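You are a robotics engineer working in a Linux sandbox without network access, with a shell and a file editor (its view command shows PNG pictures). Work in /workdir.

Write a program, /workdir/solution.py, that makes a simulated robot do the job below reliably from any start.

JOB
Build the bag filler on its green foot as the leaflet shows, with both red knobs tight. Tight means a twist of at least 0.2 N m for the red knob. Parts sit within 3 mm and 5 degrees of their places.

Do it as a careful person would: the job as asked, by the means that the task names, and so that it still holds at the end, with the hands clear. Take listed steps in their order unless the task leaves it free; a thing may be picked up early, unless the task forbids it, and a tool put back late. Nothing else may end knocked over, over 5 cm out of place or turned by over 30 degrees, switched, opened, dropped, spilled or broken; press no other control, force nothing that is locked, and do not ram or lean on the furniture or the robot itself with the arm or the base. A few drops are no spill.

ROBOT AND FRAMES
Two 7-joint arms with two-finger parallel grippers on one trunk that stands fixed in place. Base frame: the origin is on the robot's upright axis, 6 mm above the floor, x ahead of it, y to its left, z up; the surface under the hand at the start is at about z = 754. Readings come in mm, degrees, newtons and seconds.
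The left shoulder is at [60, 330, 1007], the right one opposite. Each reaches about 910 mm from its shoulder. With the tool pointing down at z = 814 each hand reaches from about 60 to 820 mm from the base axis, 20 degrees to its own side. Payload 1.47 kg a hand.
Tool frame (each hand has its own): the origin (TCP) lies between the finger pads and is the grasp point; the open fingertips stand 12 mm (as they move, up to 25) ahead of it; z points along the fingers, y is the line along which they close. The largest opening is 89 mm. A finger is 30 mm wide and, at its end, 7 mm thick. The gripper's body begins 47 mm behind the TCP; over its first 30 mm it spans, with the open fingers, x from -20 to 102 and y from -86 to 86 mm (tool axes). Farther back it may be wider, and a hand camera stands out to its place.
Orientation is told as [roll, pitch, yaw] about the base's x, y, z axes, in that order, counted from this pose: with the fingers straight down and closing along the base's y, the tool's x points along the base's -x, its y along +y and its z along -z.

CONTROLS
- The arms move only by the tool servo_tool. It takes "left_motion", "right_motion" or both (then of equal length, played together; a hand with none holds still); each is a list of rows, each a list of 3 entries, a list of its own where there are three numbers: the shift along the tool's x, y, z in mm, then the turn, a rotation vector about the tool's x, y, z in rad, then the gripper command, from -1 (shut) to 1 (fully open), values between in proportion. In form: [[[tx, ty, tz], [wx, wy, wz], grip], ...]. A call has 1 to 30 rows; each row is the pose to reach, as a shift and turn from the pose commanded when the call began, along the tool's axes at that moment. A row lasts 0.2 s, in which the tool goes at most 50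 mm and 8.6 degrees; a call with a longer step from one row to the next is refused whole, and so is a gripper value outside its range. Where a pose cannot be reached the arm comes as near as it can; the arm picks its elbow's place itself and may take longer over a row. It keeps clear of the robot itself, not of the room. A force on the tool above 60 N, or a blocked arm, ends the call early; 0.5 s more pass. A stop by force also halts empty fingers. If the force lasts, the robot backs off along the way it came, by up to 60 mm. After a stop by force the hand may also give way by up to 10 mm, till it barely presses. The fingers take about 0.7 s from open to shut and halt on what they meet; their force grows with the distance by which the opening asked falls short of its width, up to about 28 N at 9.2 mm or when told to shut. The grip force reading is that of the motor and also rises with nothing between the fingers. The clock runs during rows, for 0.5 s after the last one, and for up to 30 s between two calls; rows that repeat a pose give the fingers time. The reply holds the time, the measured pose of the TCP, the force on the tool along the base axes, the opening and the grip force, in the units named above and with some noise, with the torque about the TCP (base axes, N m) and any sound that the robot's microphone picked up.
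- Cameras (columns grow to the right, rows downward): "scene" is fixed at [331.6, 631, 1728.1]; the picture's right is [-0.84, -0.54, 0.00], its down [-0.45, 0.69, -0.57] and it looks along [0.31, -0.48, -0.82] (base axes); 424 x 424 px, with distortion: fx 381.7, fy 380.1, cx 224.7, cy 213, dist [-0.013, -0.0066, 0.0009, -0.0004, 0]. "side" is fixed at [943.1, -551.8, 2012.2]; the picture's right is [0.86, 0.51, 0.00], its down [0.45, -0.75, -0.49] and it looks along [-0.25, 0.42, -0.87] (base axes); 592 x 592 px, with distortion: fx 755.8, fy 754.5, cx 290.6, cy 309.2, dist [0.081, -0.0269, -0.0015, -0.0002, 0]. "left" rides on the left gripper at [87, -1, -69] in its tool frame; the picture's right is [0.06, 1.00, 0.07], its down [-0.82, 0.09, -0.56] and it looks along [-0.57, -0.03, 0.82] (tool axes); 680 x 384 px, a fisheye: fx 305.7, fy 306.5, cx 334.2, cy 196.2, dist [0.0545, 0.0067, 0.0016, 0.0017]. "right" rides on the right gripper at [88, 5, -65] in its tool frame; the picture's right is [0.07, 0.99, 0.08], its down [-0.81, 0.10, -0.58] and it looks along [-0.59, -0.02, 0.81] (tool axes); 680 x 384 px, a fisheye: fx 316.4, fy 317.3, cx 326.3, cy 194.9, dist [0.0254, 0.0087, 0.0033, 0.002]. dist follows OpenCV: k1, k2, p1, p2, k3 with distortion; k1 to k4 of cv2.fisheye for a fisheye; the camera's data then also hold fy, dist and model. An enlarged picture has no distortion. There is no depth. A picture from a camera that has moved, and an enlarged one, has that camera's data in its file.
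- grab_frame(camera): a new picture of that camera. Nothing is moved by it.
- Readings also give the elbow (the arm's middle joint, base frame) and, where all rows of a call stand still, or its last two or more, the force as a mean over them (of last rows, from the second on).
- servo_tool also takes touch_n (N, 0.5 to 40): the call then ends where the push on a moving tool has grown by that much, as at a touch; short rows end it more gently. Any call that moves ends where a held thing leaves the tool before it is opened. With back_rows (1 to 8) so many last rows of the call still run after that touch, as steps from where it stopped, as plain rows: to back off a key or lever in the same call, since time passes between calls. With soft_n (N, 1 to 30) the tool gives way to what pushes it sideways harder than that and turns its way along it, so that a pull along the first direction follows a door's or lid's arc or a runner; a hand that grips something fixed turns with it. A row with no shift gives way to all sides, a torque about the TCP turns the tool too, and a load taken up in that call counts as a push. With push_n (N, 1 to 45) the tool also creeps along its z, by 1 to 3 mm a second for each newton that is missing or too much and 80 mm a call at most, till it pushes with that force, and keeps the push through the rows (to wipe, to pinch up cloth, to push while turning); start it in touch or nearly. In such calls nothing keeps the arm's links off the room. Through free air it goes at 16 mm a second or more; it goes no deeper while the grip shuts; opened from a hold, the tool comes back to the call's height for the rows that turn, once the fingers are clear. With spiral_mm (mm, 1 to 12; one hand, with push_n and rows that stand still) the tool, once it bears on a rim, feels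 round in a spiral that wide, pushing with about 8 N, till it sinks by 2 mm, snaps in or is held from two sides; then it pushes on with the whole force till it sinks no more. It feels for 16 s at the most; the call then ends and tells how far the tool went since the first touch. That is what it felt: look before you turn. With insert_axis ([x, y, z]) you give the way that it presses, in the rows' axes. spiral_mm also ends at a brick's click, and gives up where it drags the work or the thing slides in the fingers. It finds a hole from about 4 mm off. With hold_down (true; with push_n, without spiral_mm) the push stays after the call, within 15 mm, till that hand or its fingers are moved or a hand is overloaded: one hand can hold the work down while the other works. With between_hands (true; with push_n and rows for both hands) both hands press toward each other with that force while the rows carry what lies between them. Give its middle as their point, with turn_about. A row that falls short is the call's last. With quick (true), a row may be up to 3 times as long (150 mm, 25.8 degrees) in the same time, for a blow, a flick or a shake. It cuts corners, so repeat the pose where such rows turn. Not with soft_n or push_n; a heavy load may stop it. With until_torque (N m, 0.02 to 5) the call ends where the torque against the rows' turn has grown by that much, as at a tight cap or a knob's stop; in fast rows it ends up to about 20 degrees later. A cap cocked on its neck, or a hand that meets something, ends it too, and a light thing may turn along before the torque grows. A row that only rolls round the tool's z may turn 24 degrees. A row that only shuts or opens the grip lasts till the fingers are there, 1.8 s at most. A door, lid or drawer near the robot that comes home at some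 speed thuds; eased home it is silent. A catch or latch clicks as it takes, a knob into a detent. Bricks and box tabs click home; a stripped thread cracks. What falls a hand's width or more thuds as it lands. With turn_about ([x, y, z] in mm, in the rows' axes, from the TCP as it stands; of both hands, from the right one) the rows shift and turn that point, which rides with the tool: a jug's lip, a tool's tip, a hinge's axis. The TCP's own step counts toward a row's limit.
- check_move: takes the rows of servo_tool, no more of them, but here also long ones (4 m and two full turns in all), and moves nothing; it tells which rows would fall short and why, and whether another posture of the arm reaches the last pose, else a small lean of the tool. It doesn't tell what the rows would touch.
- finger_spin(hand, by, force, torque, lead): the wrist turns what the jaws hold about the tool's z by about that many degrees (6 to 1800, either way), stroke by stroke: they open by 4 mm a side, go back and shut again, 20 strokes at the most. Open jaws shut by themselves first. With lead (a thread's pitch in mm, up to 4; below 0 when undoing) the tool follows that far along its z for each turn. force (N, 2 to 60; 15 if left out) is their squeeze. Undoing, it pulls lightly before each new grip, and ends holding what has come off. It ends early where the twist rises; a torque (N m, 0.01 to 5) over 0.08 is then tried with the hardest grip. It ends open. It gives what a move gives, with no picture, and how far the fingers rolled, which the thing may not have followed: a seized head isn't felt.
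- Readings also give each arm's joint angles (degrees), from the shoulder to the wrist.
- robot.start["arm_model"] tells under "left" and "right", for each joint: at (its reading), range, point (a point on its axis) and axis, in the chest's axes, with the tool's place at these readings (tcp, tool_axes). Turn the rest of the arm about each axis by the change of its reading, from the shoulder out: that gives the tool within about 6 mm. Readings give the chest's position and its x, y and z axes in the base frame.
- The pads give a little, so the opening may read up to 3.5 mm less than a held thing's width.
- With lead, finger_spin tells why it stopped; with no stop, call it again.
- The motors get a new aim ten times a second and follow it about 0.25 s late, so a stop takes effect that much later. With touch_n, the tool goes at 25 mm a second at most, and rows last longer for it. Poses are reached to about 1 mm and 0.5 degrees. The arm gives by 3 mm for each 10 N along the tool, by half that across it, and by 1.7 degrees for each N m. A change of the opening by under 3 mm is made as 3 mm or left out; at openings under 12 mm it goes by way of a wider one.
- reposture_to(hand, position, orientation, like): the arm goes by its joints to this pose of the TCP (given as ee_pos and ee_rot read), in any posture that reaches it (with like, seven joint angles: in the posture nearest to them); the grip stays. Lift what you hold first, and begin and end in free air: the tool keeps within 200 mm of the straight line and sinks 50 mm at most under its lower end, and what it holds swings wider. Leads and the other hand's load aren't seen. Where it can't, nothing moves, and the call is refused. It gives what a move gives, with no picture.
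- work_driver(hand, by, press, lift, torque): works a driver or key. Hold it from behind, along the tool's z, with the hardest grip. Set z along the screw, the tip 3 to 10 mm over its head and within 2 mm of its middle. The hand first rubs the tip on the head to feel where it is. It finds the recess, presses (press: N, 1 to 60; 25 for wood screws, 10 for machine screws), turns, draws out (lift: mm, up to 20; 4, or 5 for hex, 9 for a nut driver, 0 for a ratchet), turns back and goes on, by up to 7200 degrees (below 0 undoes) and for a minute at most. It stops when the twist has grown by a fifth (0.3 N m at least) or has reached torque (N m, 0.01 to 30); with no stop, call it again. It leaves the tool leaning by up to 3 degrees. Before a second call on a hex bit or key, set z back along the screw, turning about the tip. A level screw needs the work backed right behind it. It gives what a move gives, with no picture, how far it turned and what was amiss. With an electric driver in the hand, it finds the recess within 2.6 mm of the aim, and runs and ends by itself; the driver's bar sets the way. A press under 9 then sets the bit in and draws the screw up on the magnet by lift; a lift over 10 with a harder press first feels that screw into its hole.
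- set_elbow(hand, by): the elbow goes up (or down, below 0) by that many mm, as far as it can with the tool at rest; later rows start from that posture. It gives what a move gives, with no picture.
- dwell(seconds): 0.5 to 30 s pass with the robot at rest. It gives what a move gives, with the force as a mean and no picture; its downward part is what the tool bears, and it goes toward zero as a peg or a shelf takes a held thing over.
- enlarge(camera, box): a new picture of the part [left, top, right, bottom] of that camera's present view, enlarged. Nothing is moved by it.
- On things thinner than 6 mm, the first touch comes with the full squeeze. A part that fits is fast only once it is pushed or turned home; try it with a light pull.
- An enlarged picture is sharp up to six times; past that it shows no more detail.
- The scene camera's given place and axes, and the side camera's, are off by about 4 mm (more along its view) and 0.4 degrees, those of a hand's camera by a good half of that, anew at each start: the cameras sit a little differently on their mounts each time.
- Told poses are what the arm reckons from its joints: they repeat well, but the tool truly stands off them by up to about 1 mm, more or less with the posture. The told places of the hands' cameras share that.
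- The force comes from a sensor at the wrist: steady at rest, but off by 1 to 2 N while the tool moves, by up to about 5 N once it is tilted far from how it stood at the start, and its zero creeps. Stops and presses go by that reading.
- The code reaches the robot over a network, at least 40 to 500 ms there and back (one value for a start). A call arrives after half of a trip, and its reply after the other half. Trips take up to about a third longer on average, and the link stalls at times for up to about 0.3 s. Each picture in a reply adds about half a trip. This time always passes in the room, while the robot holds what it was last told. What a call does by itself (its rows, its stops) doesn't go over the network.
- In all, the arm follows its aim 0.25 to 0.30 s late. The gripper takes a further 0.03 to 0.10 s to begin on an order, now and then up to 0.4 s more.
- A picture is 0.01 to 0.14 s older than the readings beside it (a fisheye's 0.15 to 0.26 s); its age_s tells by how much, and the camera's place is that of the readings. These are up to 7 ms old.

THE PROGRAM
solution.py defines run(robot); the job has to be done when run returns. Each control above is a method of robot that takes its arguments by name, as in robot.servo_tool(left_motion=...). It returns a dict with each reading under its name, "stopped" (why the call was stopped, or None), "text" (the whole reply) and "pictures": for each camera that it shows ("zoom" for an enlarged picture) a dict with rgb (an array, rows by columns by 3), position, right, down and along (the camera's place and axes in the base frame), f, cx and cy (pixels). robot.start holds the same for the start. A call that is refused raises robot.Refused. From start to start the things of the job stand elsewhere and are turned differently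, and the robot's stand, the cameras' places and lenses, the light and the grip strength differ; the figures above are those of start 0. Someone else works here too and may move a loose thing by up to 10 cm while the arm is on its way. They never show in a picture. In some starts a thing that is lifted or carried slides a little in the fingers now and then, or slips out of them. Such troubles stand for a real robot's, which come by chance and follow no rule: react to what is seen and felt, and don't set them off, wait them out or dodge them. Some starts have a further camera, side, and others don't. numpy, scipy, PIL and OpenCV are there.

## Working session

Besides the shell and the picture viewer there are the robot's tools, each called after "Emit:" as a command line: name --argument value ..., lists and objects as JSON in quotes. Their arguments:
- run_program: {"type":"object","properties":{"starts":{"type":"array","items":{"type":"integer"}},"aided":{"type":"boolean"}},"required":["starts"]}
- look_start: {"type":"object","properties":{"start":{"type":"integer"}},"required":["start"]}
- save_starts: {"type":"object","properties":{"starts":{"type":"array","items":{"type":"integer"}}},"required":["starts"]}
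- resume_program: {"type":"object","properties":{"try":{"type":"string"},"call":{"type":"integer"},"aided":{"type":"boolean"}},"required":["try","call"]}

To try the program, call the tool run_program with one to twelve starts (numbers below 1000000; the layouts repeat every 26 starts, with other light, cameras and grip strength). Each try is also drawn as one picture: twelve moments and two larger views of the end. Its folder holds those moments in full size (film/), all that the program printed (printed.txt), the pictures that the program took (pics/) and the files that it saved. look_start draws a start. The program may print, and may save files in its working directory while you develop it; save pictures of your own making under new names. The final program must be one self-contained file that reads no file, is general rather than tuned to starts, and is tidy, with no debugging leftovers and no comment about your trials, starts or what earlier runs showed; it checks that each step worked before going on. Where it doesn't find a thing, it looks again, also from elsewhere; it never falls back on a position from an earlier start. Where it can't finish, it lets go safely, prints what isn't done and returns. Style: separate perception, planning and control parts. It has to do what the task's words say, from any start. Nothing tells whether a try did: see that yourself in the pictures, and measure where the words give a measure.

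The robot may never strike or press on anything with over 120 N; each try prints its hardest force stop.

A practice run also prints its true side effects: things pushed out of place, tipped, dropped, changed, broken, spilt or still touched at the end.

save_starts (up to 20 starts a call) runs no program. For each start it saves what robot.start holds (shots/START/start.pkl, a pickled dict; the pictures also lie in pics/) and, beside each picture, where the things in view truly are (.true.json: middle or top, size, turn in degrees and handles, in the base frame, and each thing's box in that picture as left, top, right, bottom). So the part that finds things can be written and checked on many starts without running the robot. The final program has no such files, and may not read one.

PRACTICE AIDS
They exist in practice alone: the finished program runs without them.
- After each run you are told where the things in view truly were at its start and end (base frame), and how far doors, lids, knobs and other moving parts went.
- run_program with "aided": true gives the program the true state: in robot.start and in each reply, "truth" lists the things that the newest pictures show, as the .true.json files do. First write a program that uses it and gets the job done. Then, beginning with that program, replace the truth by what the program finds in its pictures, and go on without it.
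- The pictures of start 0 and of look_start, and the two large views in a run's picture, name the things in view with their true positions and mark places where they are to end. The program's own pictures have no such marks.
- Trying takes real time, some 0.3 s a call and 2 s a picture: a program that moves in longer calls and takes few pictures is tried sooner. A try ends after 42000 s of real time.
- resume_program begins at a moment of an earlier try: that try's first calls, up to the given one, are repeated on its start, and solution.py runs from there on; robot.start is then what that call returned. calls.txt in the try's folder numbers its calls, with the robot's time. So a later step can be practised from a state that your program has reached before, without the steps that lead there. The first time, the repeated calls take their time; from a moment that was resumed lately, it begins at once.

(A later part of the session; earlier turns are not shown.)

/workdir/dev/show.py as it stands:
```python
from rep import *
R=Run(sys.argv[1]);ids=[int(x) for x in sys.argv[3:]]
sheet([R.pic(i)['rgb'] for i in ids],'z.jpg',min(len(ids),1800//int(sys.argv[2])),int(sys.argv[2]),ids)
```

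Emit:
run_program --starts '[149,150,151,153,154,155]' --aided true

```text
start 149: the program ran to its end; ended at 1777 s after 734 calls; force stops 1, the hardest at 73 N; side effects: fl leg0 was dropped, not set down; fl bridge was dropped, not set down; picture: runs/022_start149/film.png
truly, at the start (base frame, mm): green filler foot middle [622.0, -3.0, 775.0], turned 31.0 degrees; square leg middle [549.0, 216.0, 833.0], turned 1.0 degrees; square leg middle [543.0, 146.0, 833.0], turned 85.0 degrees; white bag cup middle [701.0, -333.0, 814.0], turned -26.0 degrees; green bridge plate middle [575.0, -270.0, 779.0], turned 136.0 degrees; orange hopper middle [761.0, -160.0, 805.0], turned -20.0 degrees; red knob middle [504.0, 202.0, 787.0], turned -76.0 degrees; red knob middle [504.0, 127.0, 787.0], turned 78.0 degrees; leg block middle [521.0, 183.0, 766.0], turned -95.0 degrees; hopper board middle [653.0, -275.0, 779.0], turned -92.0 degrees; bag filler leaflet middle [705.0, 439.0, 889.0], turned -82.0 degrees
truly, at the end (base frame, mm): green filler foot middle [556.0, -28.0, 775.0], turned 25.0 degrees; square leg middle [484.0, -62.0, 839.0], turned 25.0 degrees; square leg middle [629.0, 7.0, 839.0], turned 113.0 degrees; white bag cup middle [556.0, -28.0, 818.0], turned -176.0 degrees; green bridge plate middle [557.0, -27.0, 898.0], turned -155.0 degrees; orange hopper middle [761.0, -160.0, 805.0], turned -20.0 degrees; red knob middle [629.0, 7.0, 914.0], turned -16.0 degrees; red knob middle [581.0, 64.0, 767.0], turned -137.0 degrees; white counting dish middle [474.0, -619.0, 772.0], turned -101.0 degrees; bag filler leaflet middle [705.0, 439.0, 889.0], turned -82.0 degrees; leg block middle [521.0, 183.0, 766.0], turned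 -95.0 degrees; hopper board middle [653.0, -275.0, 779.0], turned -92.0 degrees
truly, parts that move: carton flap turns from 0 (shut) to 80 (open) degrees: -0.1 at the start, -0.1 to -0.1 on the way, -0.1 at the end; kitchen scale tare button slides from 0 (shut) to 2 (open) mm: -0 at the start, -0 to -0 on the way, -0 at the end
Trouble: the leg slipped out of the fingers
Trouble: the right hand did not get to its goal: stopped in row 9 (right hand): the force on the tool passed its limit at 73 N (the readings are from after the stop) (hand on the other arm); the commanded pose is now the measured one
Trouble: the cup slipped out of the fingers
Trouble: the plate slipped out of the fingers
Trouble: the knob slipped out of the fingers
Trouble: the knob has moved
Trouble: the knob has moved
Trouble: the knob has moved
Trouble: the knob has moved
Trouble: the knob has moved
Trouble: the knob has moved
Trouble: the knob has moved
Trouble: the knob has moved
Trouble: the knob has moved
Not done: second knob, hopper

start 150: the program ran to its end; ended at 2167 s after 760 calls; force stops 0; side effects: fl knob1 on the floor; fl leg1 was dropped, not set down; fl bridge was dropped, not set down; picture: runs/022_start150/film.png
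truly, at the start (base frame, mm): green filler foot middle [659.0, 128.0, 780.0], turned -139.0 degrees; square leg middle [595.0, 376.0, 838.0], turned -61.0 degrees; square leg middle [631.0, 315.0, 838.0], turned 121.0 degrees; white bag cup middle [837.0, -147.0, 819.0], turned -10.0 degrees; green bridge plate middle [654.0, -124.0, 785.0], turned -85.0 degrees; orange hopper middle [794.0, -63.0, 821.0], turned -32.0 degrees; red knob middle [562.0, 350.0, 792.0], turned -134.0 degrees; red knob middle [581.0, 307.0, 792.0], turned 149.0 degrees; leg block middle [591.0, 333.0, 772.0], turned -59.0 degrees; bag filler leaflet middle [708.0, 585.0, 894.0], turned -74.0 degrees; hopper board middle [750.0, -111.0, 785.0], turned -89.0 degrees
truly, at the end (base frame, mm): green filler foot middle [573.0, 74.0, 780.0], turned -146.0 degrees; square leg middle [639.0, 118.0, 844.0], turned -58.0 degrees; square leg middle [506.0, 29.0, 844.0], turned -56.0 degrees; white bag cup middle [573.0, 74.0, 823.0], turned -53.0 degrees; green bridge plate middle [572.0, 74.0, 904.0], turned -146.0 degrees; orange hopper middle [794.0, -63.0, 821.0], turned -32.0 degrees; red knob middle [639.0, 118.0, 919.0], turned -50.0 degrees; red knob middle [371.0, 66.0, 12.0], turned -125.0 degrees; leg block middle [594.0, 336.0, 772.0], turned -56.0 degrees; white counting dish middle [633.0, -507.0, 778.0], turned -56.0 degrees; bag filler leaflet middle [708.0, 585.0, 894.0], turned -74.0 degrees
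truly, parts that move: carton flap turns from 0 (shut) to 80 (open) degrees: -0.1 at the start, -0.1 to -0.1 on the way, -0.1 at the end; right goods cupboard door turns from 0 (shut) to 100 (open) degrees: 0 at the start, 0 to 0 on the way, 0 at the end
Trouble: the leg slipped out of the fingers
Trouble: the leg slipped out of the fingers
Trouble: the leg slipped out of the fingers
Trouble: the cup slipped out of the fingers
Trouble: the plate slipped out of the fingers
Trouble: the knob slipped out of the fingers
Trouble: the knob is not where it was seen
Trouble: the knob is not where it was seen
Trouble: the knob is not where it was seen
Trouble: the knob is not where it was seen
Trouble: the knob is not where it was seen
Trouble: the knob is not where it was seen
Trouble: the knob is not where it was seen
Trouble: the knob is not where it was seen
Trouble: the knob is not where it was seen
Not done: second knob, hopper

start 151: the program ran to its end; ended at 1978 s after 804 calls; force stops 0; side effects: fl leg0 was dropped, not set down; fl bridge was dropped, not set down; picture: runs/022_start151/film.png
truly, at the start (base frame, mm): green filler foot middle [682.0, -95.0, 782.0], turned -29.0 degrees; square leg middle [669.0, 133.0, 840.0], turned 126.0 degrees; square leg middle [710.0, 76.0, 840.0], turned -58.0 degrees; white bag cup middle [768.0, -400.0, 821.0], turned -13.0 degrees; green bridge plate middle [654.0, -323.0, 786.0], turned 84.0 degrees; orange hopper middle [845.0, -305.0, 820.0], turned -99.0 degrees; red knob middle [630.0, 119.0, 794.0], turned 128.0 degrees; red knob middle [673.0, 57.0, 794.0], turned 122.0 degrees; leg block middle [669.0, 90.0, 773.0], turned -54.0 degrees
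truly, at the end (base frame, mm): green filler foot middle [521.0, -12.0, 782.0], turned -38.0 degrees; square leg middle [458.0, 36.0, 846.0], turned 52.0 degrees; square leg middle [584.0, -61.0, 846.0], turned -39.0 degrees; white bag cup middle [521.0, -13.0, 825.0], turned 3.0 degrees; green bridge plate middle [521.0, -12.0, 905.0], turned 143.0 degrees; orange hopper middle [521.0, -13.0, 924.0], turned 135.0 degrees; red knob middle [458.0, 36.0, 921.0], turned 79.0 degrees; red knob middle [584.0, -61.0, 921.0], turned -159.0 degrees
truly, parts that move: carton flap turns from 0 (shut) to 80 (open) degrees: -0.1 at the start, -0.1 to -0.1 on the way, -0.1 at the end; kitchen scale tare button slides from 0 (shut) to 2 (open) mm: -0 at the start, -0 to -0 on the way, -0 at the end; right goods cupboard door turns from 0 (shut) to 100 (open) degrees: 11.6 at the start, 11.6 to 11.6 on the way, 11.6 at the end
Trouble: the foot has moved
Trouble: the leg slipped out of the fingers
Trouble: the cup slipped out of the fingers
Trouble: the plate slipped out of the fingers
Trouble: the knob slipped out of the fingers
Trouble: there is no place to lay the knob down
Trouble: the hopper slipped out of the fingers
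Trouble: the left hand did not get to its goal: there is no clear way
The bag filler is built and both knobs are tight.

start 153: the program ran to its end; ended at 1595 s after 654 calls; force stops 0; side effects: none; picture: runs/022_start153/film.png
truly, at the start (base frame, mm): green filler foot middle [704.0, -138.0, 774.0], turned -8.0 degrees; square leg middle [681.0, 109.0, 832.0], turned -85.0 degrees; square leg middle [690.0, 40.0, 832.0], turned 99.0 degrees; white bag cup middle [674.0, -462.0, 813.0], turned 47.0 degrees; green bridge plate middle [581.0, -399.0, 779.0], turned -89.0 degrees; orange hopper middle [701.0, -334.0, 815.0], turned -86.0 degrees; red knob middle [618.0, 87.0, 786.0], turned 124.0 degrees; red knob middle [624.0, 33.0, 786.0], turned -167.0 degrees; hopper board middle [666.0, -390.0, 779.0], turned -79.0 degrees; leg block middle [660.0, 71.0, 766.0], turned -83.0 degrees
truly, at the end (base frame, mm): green filler foot middle [482.0, -67.0, 774.0], turned -19.0 degrees; square leg middle [406.0, -40.0, 838.0], turned 160.0 degrees; square leg middle [558.0, -93.0, 838.0], turned 70.0 degrees; white bag cup middle [483.0, -67.0, 817.0], turned -44.0 degrees; green bridge plate middle [483.0, -66.0, 898.0], turned -19.0 degrees; orange hopper middle [482.0, -67.0, 916.0], turned -125.0 degrees; red knob middle [558.0, -93.0, 913.0], turned -13.0 degrees; red knob middle [406.0, -40.0, 913.0], turned 130.0 degrees; hopper board middle [666.0, -390.0, 779.0], turned -79.0 degrees
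truly, parts that move: carton flap turns from 0 (shut) to 80 (open) degrees: -0.1 at the start, -0.1 to -0.1 on the way, -0.1 at the end; kitchen scale tare button slides from 0 (shut) to 2 (open) mm: -0 at the start, -0 to -0 on the way, -0 at the end; right goods cupboard door turns from 0 (shut) to 100 (open) degrees: 0 at the start, 0 to 0 on the way, 0 at the end; left goods cupboard door turns from 0 (shut) to 100 (open) degrees: 0 at the start, 0 to 0 on the way, 0 at the end
Trouble: the leg slipped out of the fingers
Trouble: the cup slipped out of the fingers
Trouble: the plate slipped out of the fingers
Trouble: the knob slipped out of the fingers
Trouble: the right hand did not get to its goal: there is no clear way
Trouble: the left hand did not get to its goal: there is no clear way
Trouble: the hopper slipped out of the fingers
The bag filler is built and both knobs are tight.

start 154: the program ran to its end; ended at 1892 s after 1013 calls; force stops 0; side effects: none; picture: runs/022_start154/film.png
truly, at the start (base frame, mm): green filler foot middle [661.0, 110.0, 780.0], turned 36.0 degrees; square leg middle [636.0, 327.0, 838.0], turned -170.0 degrees; square leg middle [644.0, 258.0, 838.0], turned 101.0 degrees; white bag cup middle [879.0, -176.0, 811.0], turned 118.0 degrees; green bridge plate middle [668.0, -164.0, 780.0], turned -41.0 degrees; orange hopper middle [839.0, -26.0, 793.0], turned 103.0 degrees; red knob middle [575.0, 328.0, 792.0], turned -71.0 degrees; red knob middle [586.0, 278.0, 792.0], turned -97.0 degrees; hopper board middle [745.0, -164.0, 785.0], turned -95.0 degrees; leg block middle [615.0, 290.0, 772.0], turned -84.0 degrees
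truly, at the end (base frame, mm): green filler foot middle [585.0, 58.0, 780.0], turned 37.0 degrees; square leg middle [521.0, 10.0, 844.0], turned 126.0 degrees; square leg middle [650.0, 105.0, 844.0], turned 127.0 degrees; white bag cup middle [584.0, 58.0, 823.0], turned 92.0 degrees; green bridge plate middle [586.0, 58.0, 904.0], turned 37.0 degrees; orange hopper middle [839.0, -26.0, 793.0], turned 103.0 degrees; red knob middle [440.0, 210.0, 772.0], turned -144.0 degrees; red knob middle [650.0, 105.0, 925.0], turned 73.0 degrees; white counting dish middle [588.0, -532.0, 778.0], turned -61.0 degrees; leg block middle [615.0, 290.0, 772.0], turned -83.0 degrees; bag filler leaflet middle [727.0, 531.0, 894.0], turned -74.0 degrees
truly, parts that move: carton flap turns from 0 (shut) to 80 (open) degrees: -0.1 at the start, -0.1 to -0.1 on the way, -0.1 at the end; left goods cupboard door turns from 0 (shut) to 100 (open) degrees: 8.3 at the start, 8.3 to 8.3 on the way, 8.3 at the end
Trouble: the leg slipped out of the fingers
Trouble: the cup slipped out of the fingers
Trouble: the plate slipped out of the fingers
Trouble: the knob slipped out of the fingers
Trouble: the first knob does not take on its thread
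Trouble: the first knob does not take on its thread
Trouble: the first knob does not take on its thread
Trouble: the first knob does not take on its thread
Trouble: the first knob does not take on its thread
Trouble: the first knob does not take on its thread
Trouble: the first knob does not take on its thread
Trouble: the first knob does not take on its thread
Not done: first knob, second knob, hopper

start 155: the program ran to its end; ended at 1137 s after 526 calls; force stops 0; side effects: fl bridge on the floor; picture: runs/022_start155/film.png
truly, at the start (base frame, mm): green filler foot middle [686.0, -152.0, 787.0], turned 7.0 degrees; square leg middle [661.0, 53.0, 846.0], turned 95.0 degrees; square leg middle [666.0, -17.0, 846.0], turned -84.0 degrees; white bag cup middle [668.0, -483.0, 826.0], turned 76.0 degrees; green bridge plate middle [597.0, -409.0, 792.0], turned 82.0 degrees; orange hopper middle [727.0, -404.0, 828.0], turned -121.0 degrees; red knob middle [613.0, 29.0, 799.0], turned -126.0 degrees; red knob middle [601.0, -23.0, 799.0], turned -28.0 degrees; hopper board middle [666.0, -427.0, 792.0], turned -116.0 degrees; leg block middle [638.0, 16.0, 779.0], turned -86.0 degrees
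truly, at the end (base frame, mm): green filler foot middle [493.0, -45.0, 787.0], turned -60.0 degrees; square leg middle [532.0, -114.0, 852.0], turned 120.0 degrees; square leg middle [454.0, 25.0, 852.0], turned -60.0 degrees; white bag cup middle [493.0, -45.0, 830.0], turned -141.0 degrees; green bridge plate middle [-81.0, -505.0, 14.0], turned -132.0 degrees; orange hopper middle [727.0, -404.0, 828.0], turned -121.0 degrees; red knob middle [613.0, 29.0, 799.0], turned -126.0 degrees; red knob middle [601.0, -23.0, 799.0], turned -28.0 degrees; hopper board middle [666.0, -427.0, 792.0], turned -116.0 degrees
truly, parts that move: carton flap turns from 0 (shut) to 80 (open) degrees: -0.1 at the start, -0.1 to -0.1 on the way, -0.1 at the end; kitchen scale tare button slides from 0 (shut) to 2 (open) mm: -0 at the start, -0 to -0 on the way, -0 at the end
Trouble: the leg slipped out of the fingers
Trouble: the cup slipped out of the fingers
Trouble: the plate slipped out of the fingers
Trouble: there is no way to take the plate
Trouble: there is no way to take the plate
Trouble: there is no way to take the plate
Trouble: there is no way to take the plate
Trouble: there is no way to take the plate
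Trouble: there is no way to take the plate
Trouble: there is no way to take the plate
Trouble: there is no way to take the plate
Not done: bridge plate, first knob, second knob, hopper
```

```bash
cd /workdir && n=$(grep -n "hand on the other arm" runs/022_start149/log.txt | head -1 | sed 's/.*s #\([0-9]*\).*/\1/'); echo $n; V=1 W=230 dev/lg 022_start149 $((n-22)) $((n+3)) | grep -v "^ *[a-z ']*@" | tail -22
```

```text
154
332s #141 . r 2 {touch_n: 5} [651.6 74.0 787.8] [-1.8 44.9 145.6] F [0.3 0.0 0.1] [0.02 0.02 -0.01] w 30.0 J [38. 50. 69.] 
334s #142 . r 2 [651.7 74.1 788.1] [-1.8 44.8 145.6] F [0.7 -0.1 0.3] [0.06 0.02 0.01] w 18.1 J [38. 50. 69.] 
337s #143 . r 13 {touch_n: 12} [651.4 73.8 843.6] [-1.8 44.8 145.6] F [0.3 -0.3 -1.2] [0.06 0.04 -0.01] w 18.1 J [38. 54. 66.] 
337s #144 =refit_held[25] pic56 0.94 0s leg@[675.4 58.7 820.2] tilt 90.3 err [0.4 0.7 -0.8] (90) moved 1.5 0.5
337s #144 > lay_down right 
345s #145 . r 30 [468.9 315.1 917.6] [-6.9 29.3 -121.6] F [0.5 -0.2 -1.2] [0.0 0.06 0.03] w 18.1 J [55. 46. -32.] 
348s #146 . r 13 [410.6 392.9 844.5] [-0.1 44.9 -89.7] F [0.4 -0.2 -1.1] [-0.03 0.04 0.05] w 18.1 J [74. 33. -78.] 
348s #146 > lower right 
351s #147 . r 12 {touch_n: 4} [410.3 392.0 803.0] [-0.1 44.9 -89.7] F [0.3 -0.1 -1.0] [-0.05 0.04 0.03] w 18.1 J [76. 30. -82.] 
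353s #148 . r 3 {touch_n: 4} [410.3 392.2 797.0] [-0.1 44.9 -89.8] F [0.4 -0.3 -1.0] [-0.02 0.04 0.06] w 18.1 J [76. 30. -82.] 
354s #149 . r 2 {touch_n: 4} [410.3 392.1 795.6] [-0.1 44.9 -89.7] F [0.4 -0.1 -1.1] [-0.04 0.04 0.05] w 18.1 J [76. 30. -82.] 
357s #150 . r 12 {touch_n: 3.5} [410.2 392.9 789.2] [-0.1 45.1 -89.8] F [0.6 0.3 0.1] [0.06 0.04 0.03] w 18.1 J [76. 30. -82.] stopped in row 8 (right hand): the force on the tool changed by as much as was asked; the commanded pos
357s #150 lower 4.62
358s #151 . r 2 [410.1 392.8 789.5] [-0.1 44.9 -89.7] F [0.2 -0.1 -1.3] [-0.01 0.03 0.03] w 18.1 J [76. 30. -82.] 
359s #152 . r 2 [410.2 393.1 789.6] [-0.1 44.9 -89.7] F [0.5 -0.2 0.2] [0.01 0.05 0.04] w 30.4 J [76. 30. -82.] 
361s #153 . r 5 [410.7 359.7 822.1] [-0.1 44.9 -89.7] F [0.5 0.1 -0.1] [-0.02 0.06 0.06] w 30.4 J [78. 30. -87.] 
364s #154 . r 12 [412.1 356.3 1014.0] [-11.9 40.3 -107.7] F [1.6 0.4 -2.2] [-0.09 0.24 -0.01] w 30.4 J [57. 47. -48.] stopped in row 9 (right hand): the force on the tool passed its limit at 73 N (the readings are from after the s
364s #154 TROUBLE the right hand did not get to its goal: stopped in row 9 (right hand): the force on the tool passed its limit at 73 N (the readings are from after the stop) (hand on the other arm); the commanded pose is now the 
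366s #155 . r 6 [408.2 356.7 1071.1] [-26.5 33.1 -131.6] F [-6.0 -6.3 -18.3] [0.42 -0.43 0.15] w 30.0 J [54. 54. -21.] {stops so far: 1 the hardest at 73 N}
369s #156 . repost r 0 {hand: right position: [390.0 -400.0 1090.0] orientation: [0.0 -1.2722218725854067e-14 168.02386755579664] like: [0 -20 0 110 0 85 0]} [389.7 -400.7 1089.8] [-0.2 0.2 168.1] F [0.1 -0.2 0.4] [0.0 0.01 -0.01]
369s #156 > survey
373s #157 . l 16 [565.7 197.5 1102.6] [0.7 30.4 -179.9] F [0.5 -0.1 0.1] [0.02 0.07 0.0] w 44.5 J [-7. 44. 20.] {stops so far: 1 the hardest at 73 N}
```

```bash
cd /workdir && dev/lg 022_start149 | grep -v "^ *[a-z ']*@" | grep -B7 "knob has moved" | head -26; echo; dev/lg 022_start155 | grep -A28 "DROP plate" | grep -E "plate|TROUBLE"
```

```text
1270s #511 =refit_mounted[115] pic168 1.0 0s cup@[555.9 -27.6 818.7] tilt 0.0 err [-0.1 0.4 0.7] (0) moved 0.0 0.0
1270s #511 =refit_mounted[116] pic168 1.0 0s plate@[556.4 -27.1 899.2] tilt 0.0 err [-0.6 -0.1 1.2] (0) moved 1.0 0.5
1270s #511 =refit_mounted[117] pic168 1.0 0s knob@[628.4 7. 914.9] tilt 0.2 err [-0.6 -0. 0.9] (0) moved 0.4 15.3
1270s #511 > locate right knob
1282s #516 =refit[119] pic170 0.83 0s knob@[580. 66.6 766.1] tilt 19.9 err [-1. 2.6 -0.9] (180) moved 8.0 5.3
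1282s #516 =pin_down[118] pic170 1.0 0s knob@[580. 66.6 766.1] tilt 19.9 err [-1. 2.6 -0.9] (180) moved 8.0 5.3
1282s #516 > pick right knob cost 7.2 lean 0 at [-0. 0. 29.4] open 51 relay False 
1288s #519 TROUBLE the knob has moved
--
1334s #538 =refit_mounted[126] pic179 1.0 0s cup@[555.5 -27.8 818.7] tilt 0.0 err [-0.5 0.2 0.7] (0) moved 0.0 0.0
1334s #538 =refit_mounted[127] pic179 1.0 0s plate@[556. -27.2 899.2] tilt 0.0 err [-1. -0.2 1.2] (0) moved 0.1 0.1
1334s #538 =refit_mounted[128] pic179 1.0 0s knob@[628.1 6.8 914.7] tilt 0.2 err [-0.9 -0.2 0.7] (0) moved 0.3 0.2
1334s #538 > locate right knob
1340s #542 =refit[130] pic181 0.83 0s knob@[580. 66.6 766.7] tilt 20.1 err [-1. 2.6 -0.3] (180) moved 7.2 1.0
1340s #542 =pin_down[129] pic181 1.0 0s knob@[580. 66.6 766.7] tilt 20.1 err [-1. 2.6 -0.3] (180) moved 7.2 1.0
1340s #542 > pick right knob cost 7.4 lean 0 at [-0. 0. 29.4] open 51 relay False 
1345s #545 TROUBLE the knob has moved
--
1389s #563 =refit_mounted[137] pic190 1.0 0s cup@[555.7 -27.7 818.9] tilt 0.0 err [-0.3 0.3 0.9] (0) moved 0.0 0.0
1389s #563 =refit_mounted[138] pic190 1.0 0s plate@[556.1 -27.1 899.2] tilt 0.1 err [-0.9 -0.1 1.2] (0) moved 0.2 0.0
1389s #563 =refit_mounted[139] pic190 1.0 0s knob@[628.3 6.9 914.8] tilt 0.2 err [-0.7 -0.1 0.8] (0) moved 0.2 0.0
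1389s #563 > locate right knob
1396s #567 =refit[141] pic192 0.84 0s knob@[580.1 66.5 766.9] tilt 19.9 err [-0.9 2.5 -0.1] (180) moved 6.8 0.5
1396s #567 =pin_down[140] pic192 1.0 0s knob@[580.1 66.5 766.9] tilt 19.9 err [-0.9 2.5 -0.1] (180) moved 6.8 0.5
1396s #567 > pick right knob cost 7.2 lean 0 at [-0. 0. 29.4] open 51 relay False 
1401s #570 TROUBLE the knob has moved

621s #322 DROP plate 20 24
629s #325 TROUBLE the plate slipped out of the fingers
 plate@[799.2 150.6 807.5] tilt 22.5 err [880.2 655.6 793.5] (0) 
691s #347 > locate left plate
704s #352 =refit[66] pic123 0.42 0s plate@[799.2 150.6 807.5] tilt 22.5 err [880.2 655.6 793.5] (0) moved 0.0 0.0
704s #352 =refit[67] pic123 0.9 0s plate@[781.5 159.6 775.8] tilt 6.7 err [862.5 664.6 761.8] (0) moved 0.1 0.1
704s #352 =pin_down[65] pic123 1.0 1s plate@[781.5 159.6 775.8] tilt 6.7 err [862.5 664.6 761.8] (0) moved 37.3 19.1
704s #352 TROUBLE there is no way to take the plate
```

```bash
cd /workdir && n=$(grep -n "does not take" runs/022_start154/log.txt | head -1 | sed 's/.*s #\([0-9]*\).*/\1/'); dev/lg 022_start154 0 $n | sed -n '/DROP knob/,$p' | grep -v -E "^ *(foot|hopper|leg|cup|plate)[a-z ']*@|refit_mounted.*(leg|cup)|refit_built" | head -30; cd dev; python3 show.py 022_start155 600 122 123
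```

```text
746s #361 DROP knob 34 36
757s #365 TROUBLE the knob slipped out of the fingers
759s #366 > survey
775s #378 =refit[91] pic133 0.89 1s leg block@[614.9 289.7 773.3] tilt 0.0 err [-0.1 -0.3 1.3] (0) moved 0.0 0.6
775s #378 =refit[92] pic133 0.9 1s hopper board@[743.7 -162.8 786.1] tilt 0.0 err [-1.3 1.2 1.1] (0) moved 0.2 0.7
775s #378 =survey[90] pic133 None 15s 
 knob@[575.4 328.3 793.1] tilt 3.2 err [0.4 0.3 1.1] (0) 
 knob@[574.3 355.2 773.3] tilt 2.3 err [-0.7 27.2 -18.7] (0) 
794s #379 > inspect left
808s #385 =refit_foot[93] pic135 0.69 cam [-0.1 0. -0. ] [-0.6 -0.8 0.5] 1s foot@[585.3 57.9 779.8] tilt 0.0 err [0.3 -0.1 -0.2] (0) moved 1.1 0.1
808s #385 =refit_mounted[97] pic135 1.0 0s plate@[585.8 57.9 903.5] tilt 0.1 err [-0.2 -0.1 -0.5] (180) moved 0.2 0.1
808s #385 > locate left knob
817s #389 =refit[99] pic137 0.95 0s knob@[574.7 327.5 792.4] tilt 0.0 err [-0.3 -0.5 0.4] (0) moved 1.2 3.2
817s #389 =pin_down[98] pic137 1.0 0s knob@[574.7 327.5 792.4] tilt 0.0 err [-0.3 -0.5 0.4] (0) moved 1.2 3.2
817s #389 > pick left knob cost 4.8 lean 0 at [-0. 0. 29.4] open 51 relay False 
821s #392 =refit[100] pic138 0.94 0s knob@[574.7 327.4 792.6] tilt 0.0 err [-0.3 -0.6 0.6] (0) moved 0.2 0.0
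830s #398 =refit_held[101] pic139 1.08 0s knob@[575.5 327.8 848.3] tilt 0.2 err [-0.5 -0.2 1.3] (0) moved 0.3 0.1
830s #398 > start_thread left knob
830s #398 > aim left knob 
835s #400 =refit_held[102] pic140 1.0 0s knob@[649.6 105.3 946.9] tilt 0.3 err [-0.4 0.3 0.9] (0) moved 0.2 0.1
836s #401 > lower left 
837s #402 lower 22.19
839s #403 > aim left knob 
841s #405 =refit_held[104] pic141 0.98 0s knob@[649.6 105.6 947.2] tilt 0.5 err [-0.4 0.6 1.2] (1) moved 0.2 0.0
842s #406 > lower left 
844s #407 lower 22.20
845s #408 > aim left knob 
847s #410 =refit_held[106] pic142 1.01 0s knob@[648.6 105.1 947.8] tilt 0.3 err [-0.4 0.1 0.8] (0) moved 0.3 0.1
849s #411 > lower left 
850s #412 lower 22.25
```

View /workdir/dev/z.jpg

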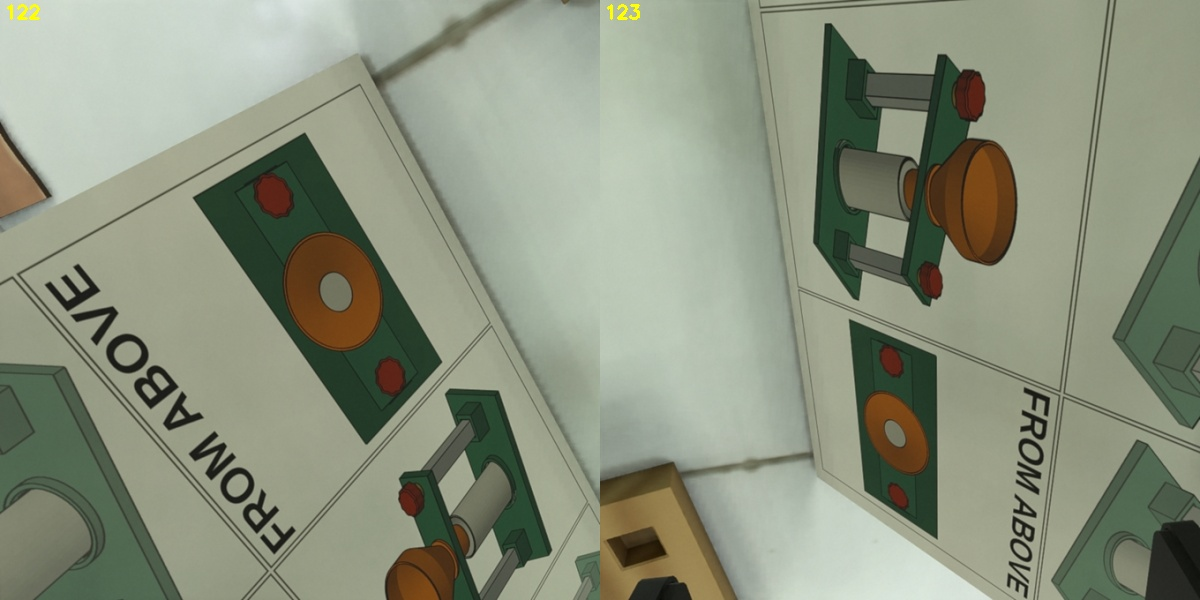

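```bash
cd /workdir && for r in 022_start151 022_start153; do for n in $(grep -E "TROUBLE.*(no clear way|no place to lay)" runs/$r/log.txt | sed 's/.*s #\([0-9]*\).*/\1/'); do echo "== $r $n"; V=1 W=150 dev/lg $r $((n-9)) $n | grep -v "^ *[a-z ']*@" | grep -v refit_mounted | sed -n '1,/TROUBLE/p' | tail -7; done; done; cat dev/p1.py
```

```text
== 022_start151 573
1346s #569 . r 4 {touch_n: 5} [524.2 238.9 800.8] [15.6 -14.7 -50.3] F [-0.9 0.1 -0.6] [0.02 -0.17 -0.05] w 50.7 J [-48. 59. -54.] 
1347s #570 . r 2 {touch_n: 5} [525.0 239.4 799.2] [15.6 -14.7 -50.3] F [-1.0 0.0 -0.6] [0.03 -0.17 -0.05] w 50.7 J [-48. 59. -54.] 
1348s #571 . r 2 [525.0 239.4 799.3] [15.6 -14.7 -50.3] F [-1.0 0.0 -0.6] [0.04 -0.18 -0.04] w 29.7 J [-48. 59. -54.] 
1351s #572 . r 13 {touch_n: 12} [524.7 239.5 853.9] [15.6 -14.7 -50.3] F [-1.0 0.1 -1.3] [0.02 -0.21 -0.05] w 29.7 J [-48. 64. -56.] 
1351s #573 =refit_held[136] pic187 0.92 0s knob@[534.9 236.5 833.4] tilt 90.4 err [-0.1 0.5 0.4] (90) moved 0.5 0.4
1351s #573 > lay_down right 
1351s #573 TROUBLE there is no place to lay the knob down
== 022_start151 749
1837s #746 . l 22 [603.7 -119.3 1007.8] [15.0 -3.1 -117.9] F [0.1 -0.2 -0.4] [0.03 0.02 -0.01] w 88.8 J [-2. 64. 103.] 
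1838s #747 . l 3 [603.3 -118.4 981.2] [14.6 -3.7 -115.5] F [0.2 -0.3 -0.3] [0.05 0.04 -0.01] w 88.8 J [-2. 60. 106.] 
1838s #748 =refit[185] pic222 0.89 0s hopper@[647.1 -154.9 794.7] tilt 69.1 err [0.1 0.1 -1.3] (69) moved 1.7 0.2
1838s #748 =pin_down[184] pic222 1.0 0s hopper@[647.1 -154.9 794.7] tilt 69.1 err [0.1 0.1 -1.3] (69) moved 1.7 0.2
1838s #748 > pick left hopper cost 10.0 lean 35 at [6.5 43. 110. ] open 30 relay False 
1840s #749 . l 2 [603.2 -118.7 981.4] [14.6 -3.7 -115.1] F [0.4 -0.4 -0.3] [0.06 0.06 -0.01] w 30.0 J [-2. 60. 106.] 
1840s #749 TROUBLE the left hand did not get to its goal: there is no clear way
== 022_start153 453
1024s #452 =refit[105] pic145 0.4 0s knob@[669.5 -194. 765.1] tilt 19.9 err [1.5 -0. -3.9] (52) moved 0.0 0.0
1024s #452 =refit[106] pic145 0.58 0s knob@[665.9 -191. 763.4] tilt 15.7 err [-2.1 3. -5.6] (52) moved 0.4 1.9
1024s #452 =refit[107] pic145 0.85 0s knob@[668.5 -193.7 769. ] tilt 51.3 err [0.5 0.3 0. ] (52) moved 0.3 1.3
1024s #452 =pin_down[104] pic145 1.0 2s knob@[668.5 -193.7 769. ] tilt 51.3 err [0.5 0.3 0. ] (52) moved 3.7 32.7
1024s #452 > pick right knob cost 16.8 lean 0 at [-0. 0. 29.4] open 51 relay False 
1028s #453 . r 2 [669.0 -192.6 854.9] [0.1 0.2 157.7] F [0.6 0.0 -0.3] [0.0 0.11 0.0] w 50.7 J [0. 59. 35.] 
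1028s #453 TROUBLE the right hand did not get to its goal: there is no clear way
== 022_start153 479
1076s #475 . l 16 [641.4 -170.2 905.5] [-8.8 12.3 103.1] F [-0.1 0.4 0.5] [-0.08 0.01 -0.04] w 88.7 J [-36. 68. -25.] 
1080s #477 . l 13 [639.8 -169.7 905.2] [8.5 12.3 175.0] F [0.2 0.3 0.7] [-0.06 0.05 -0.04] w 88.7 J [-30. 67. 44.] 
1080s #478 =refit[118] pic155 0.83 0s knob@[668.3 -194.5 769.8] tilt 52.3 err [0.3 -0.5 0.8] (52) moved 0.3 0.6
1080s #478 =pin_down[117] pic155 1.0 0s knob@[668.3 -194.5 769.8] tilt 52.3 err [0.3 -0.5 0.8] (52) moved 0.3 0.6
1080s #478 > pick left knob cost 13.1 lean 15 at [5.3 0. 33.7] open 51 relay True 
1088s #479 . l 2 [639.8 -169.8 905.2] [8.5 12.3 175.5] F [0.1 0.2 1.1] [-0.02 0.05 -0.04] w 50.7 J [-30. 67. 45.] 
1088s #479 TROUBLE the left hand did not get to its goal: there is no clear way
from rep import *
for a in sys.argv[1:]:
    d,n=a.split(':');R=Run(d);sc,a,e=R.state(int(n))
    sc.things=[]
    for nm,p,t in e['after']: th=Thing(SH[nm],p);th.tight=t;sc.things.append(th)
    P=Planner(sc);t0=time.time();st=sc.open_steps()[0];th,p=P.next_transfer(st)
    print(d,n,st.name,th.shape.name,p and (round(p.cost,1),p.side,p.grasp.opening,round(angle_between(-UP,p.grasp.tool[:3,2])),p.grasp.tool[:3,3],p.stopover is not None),round(time.time()-t0))
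```

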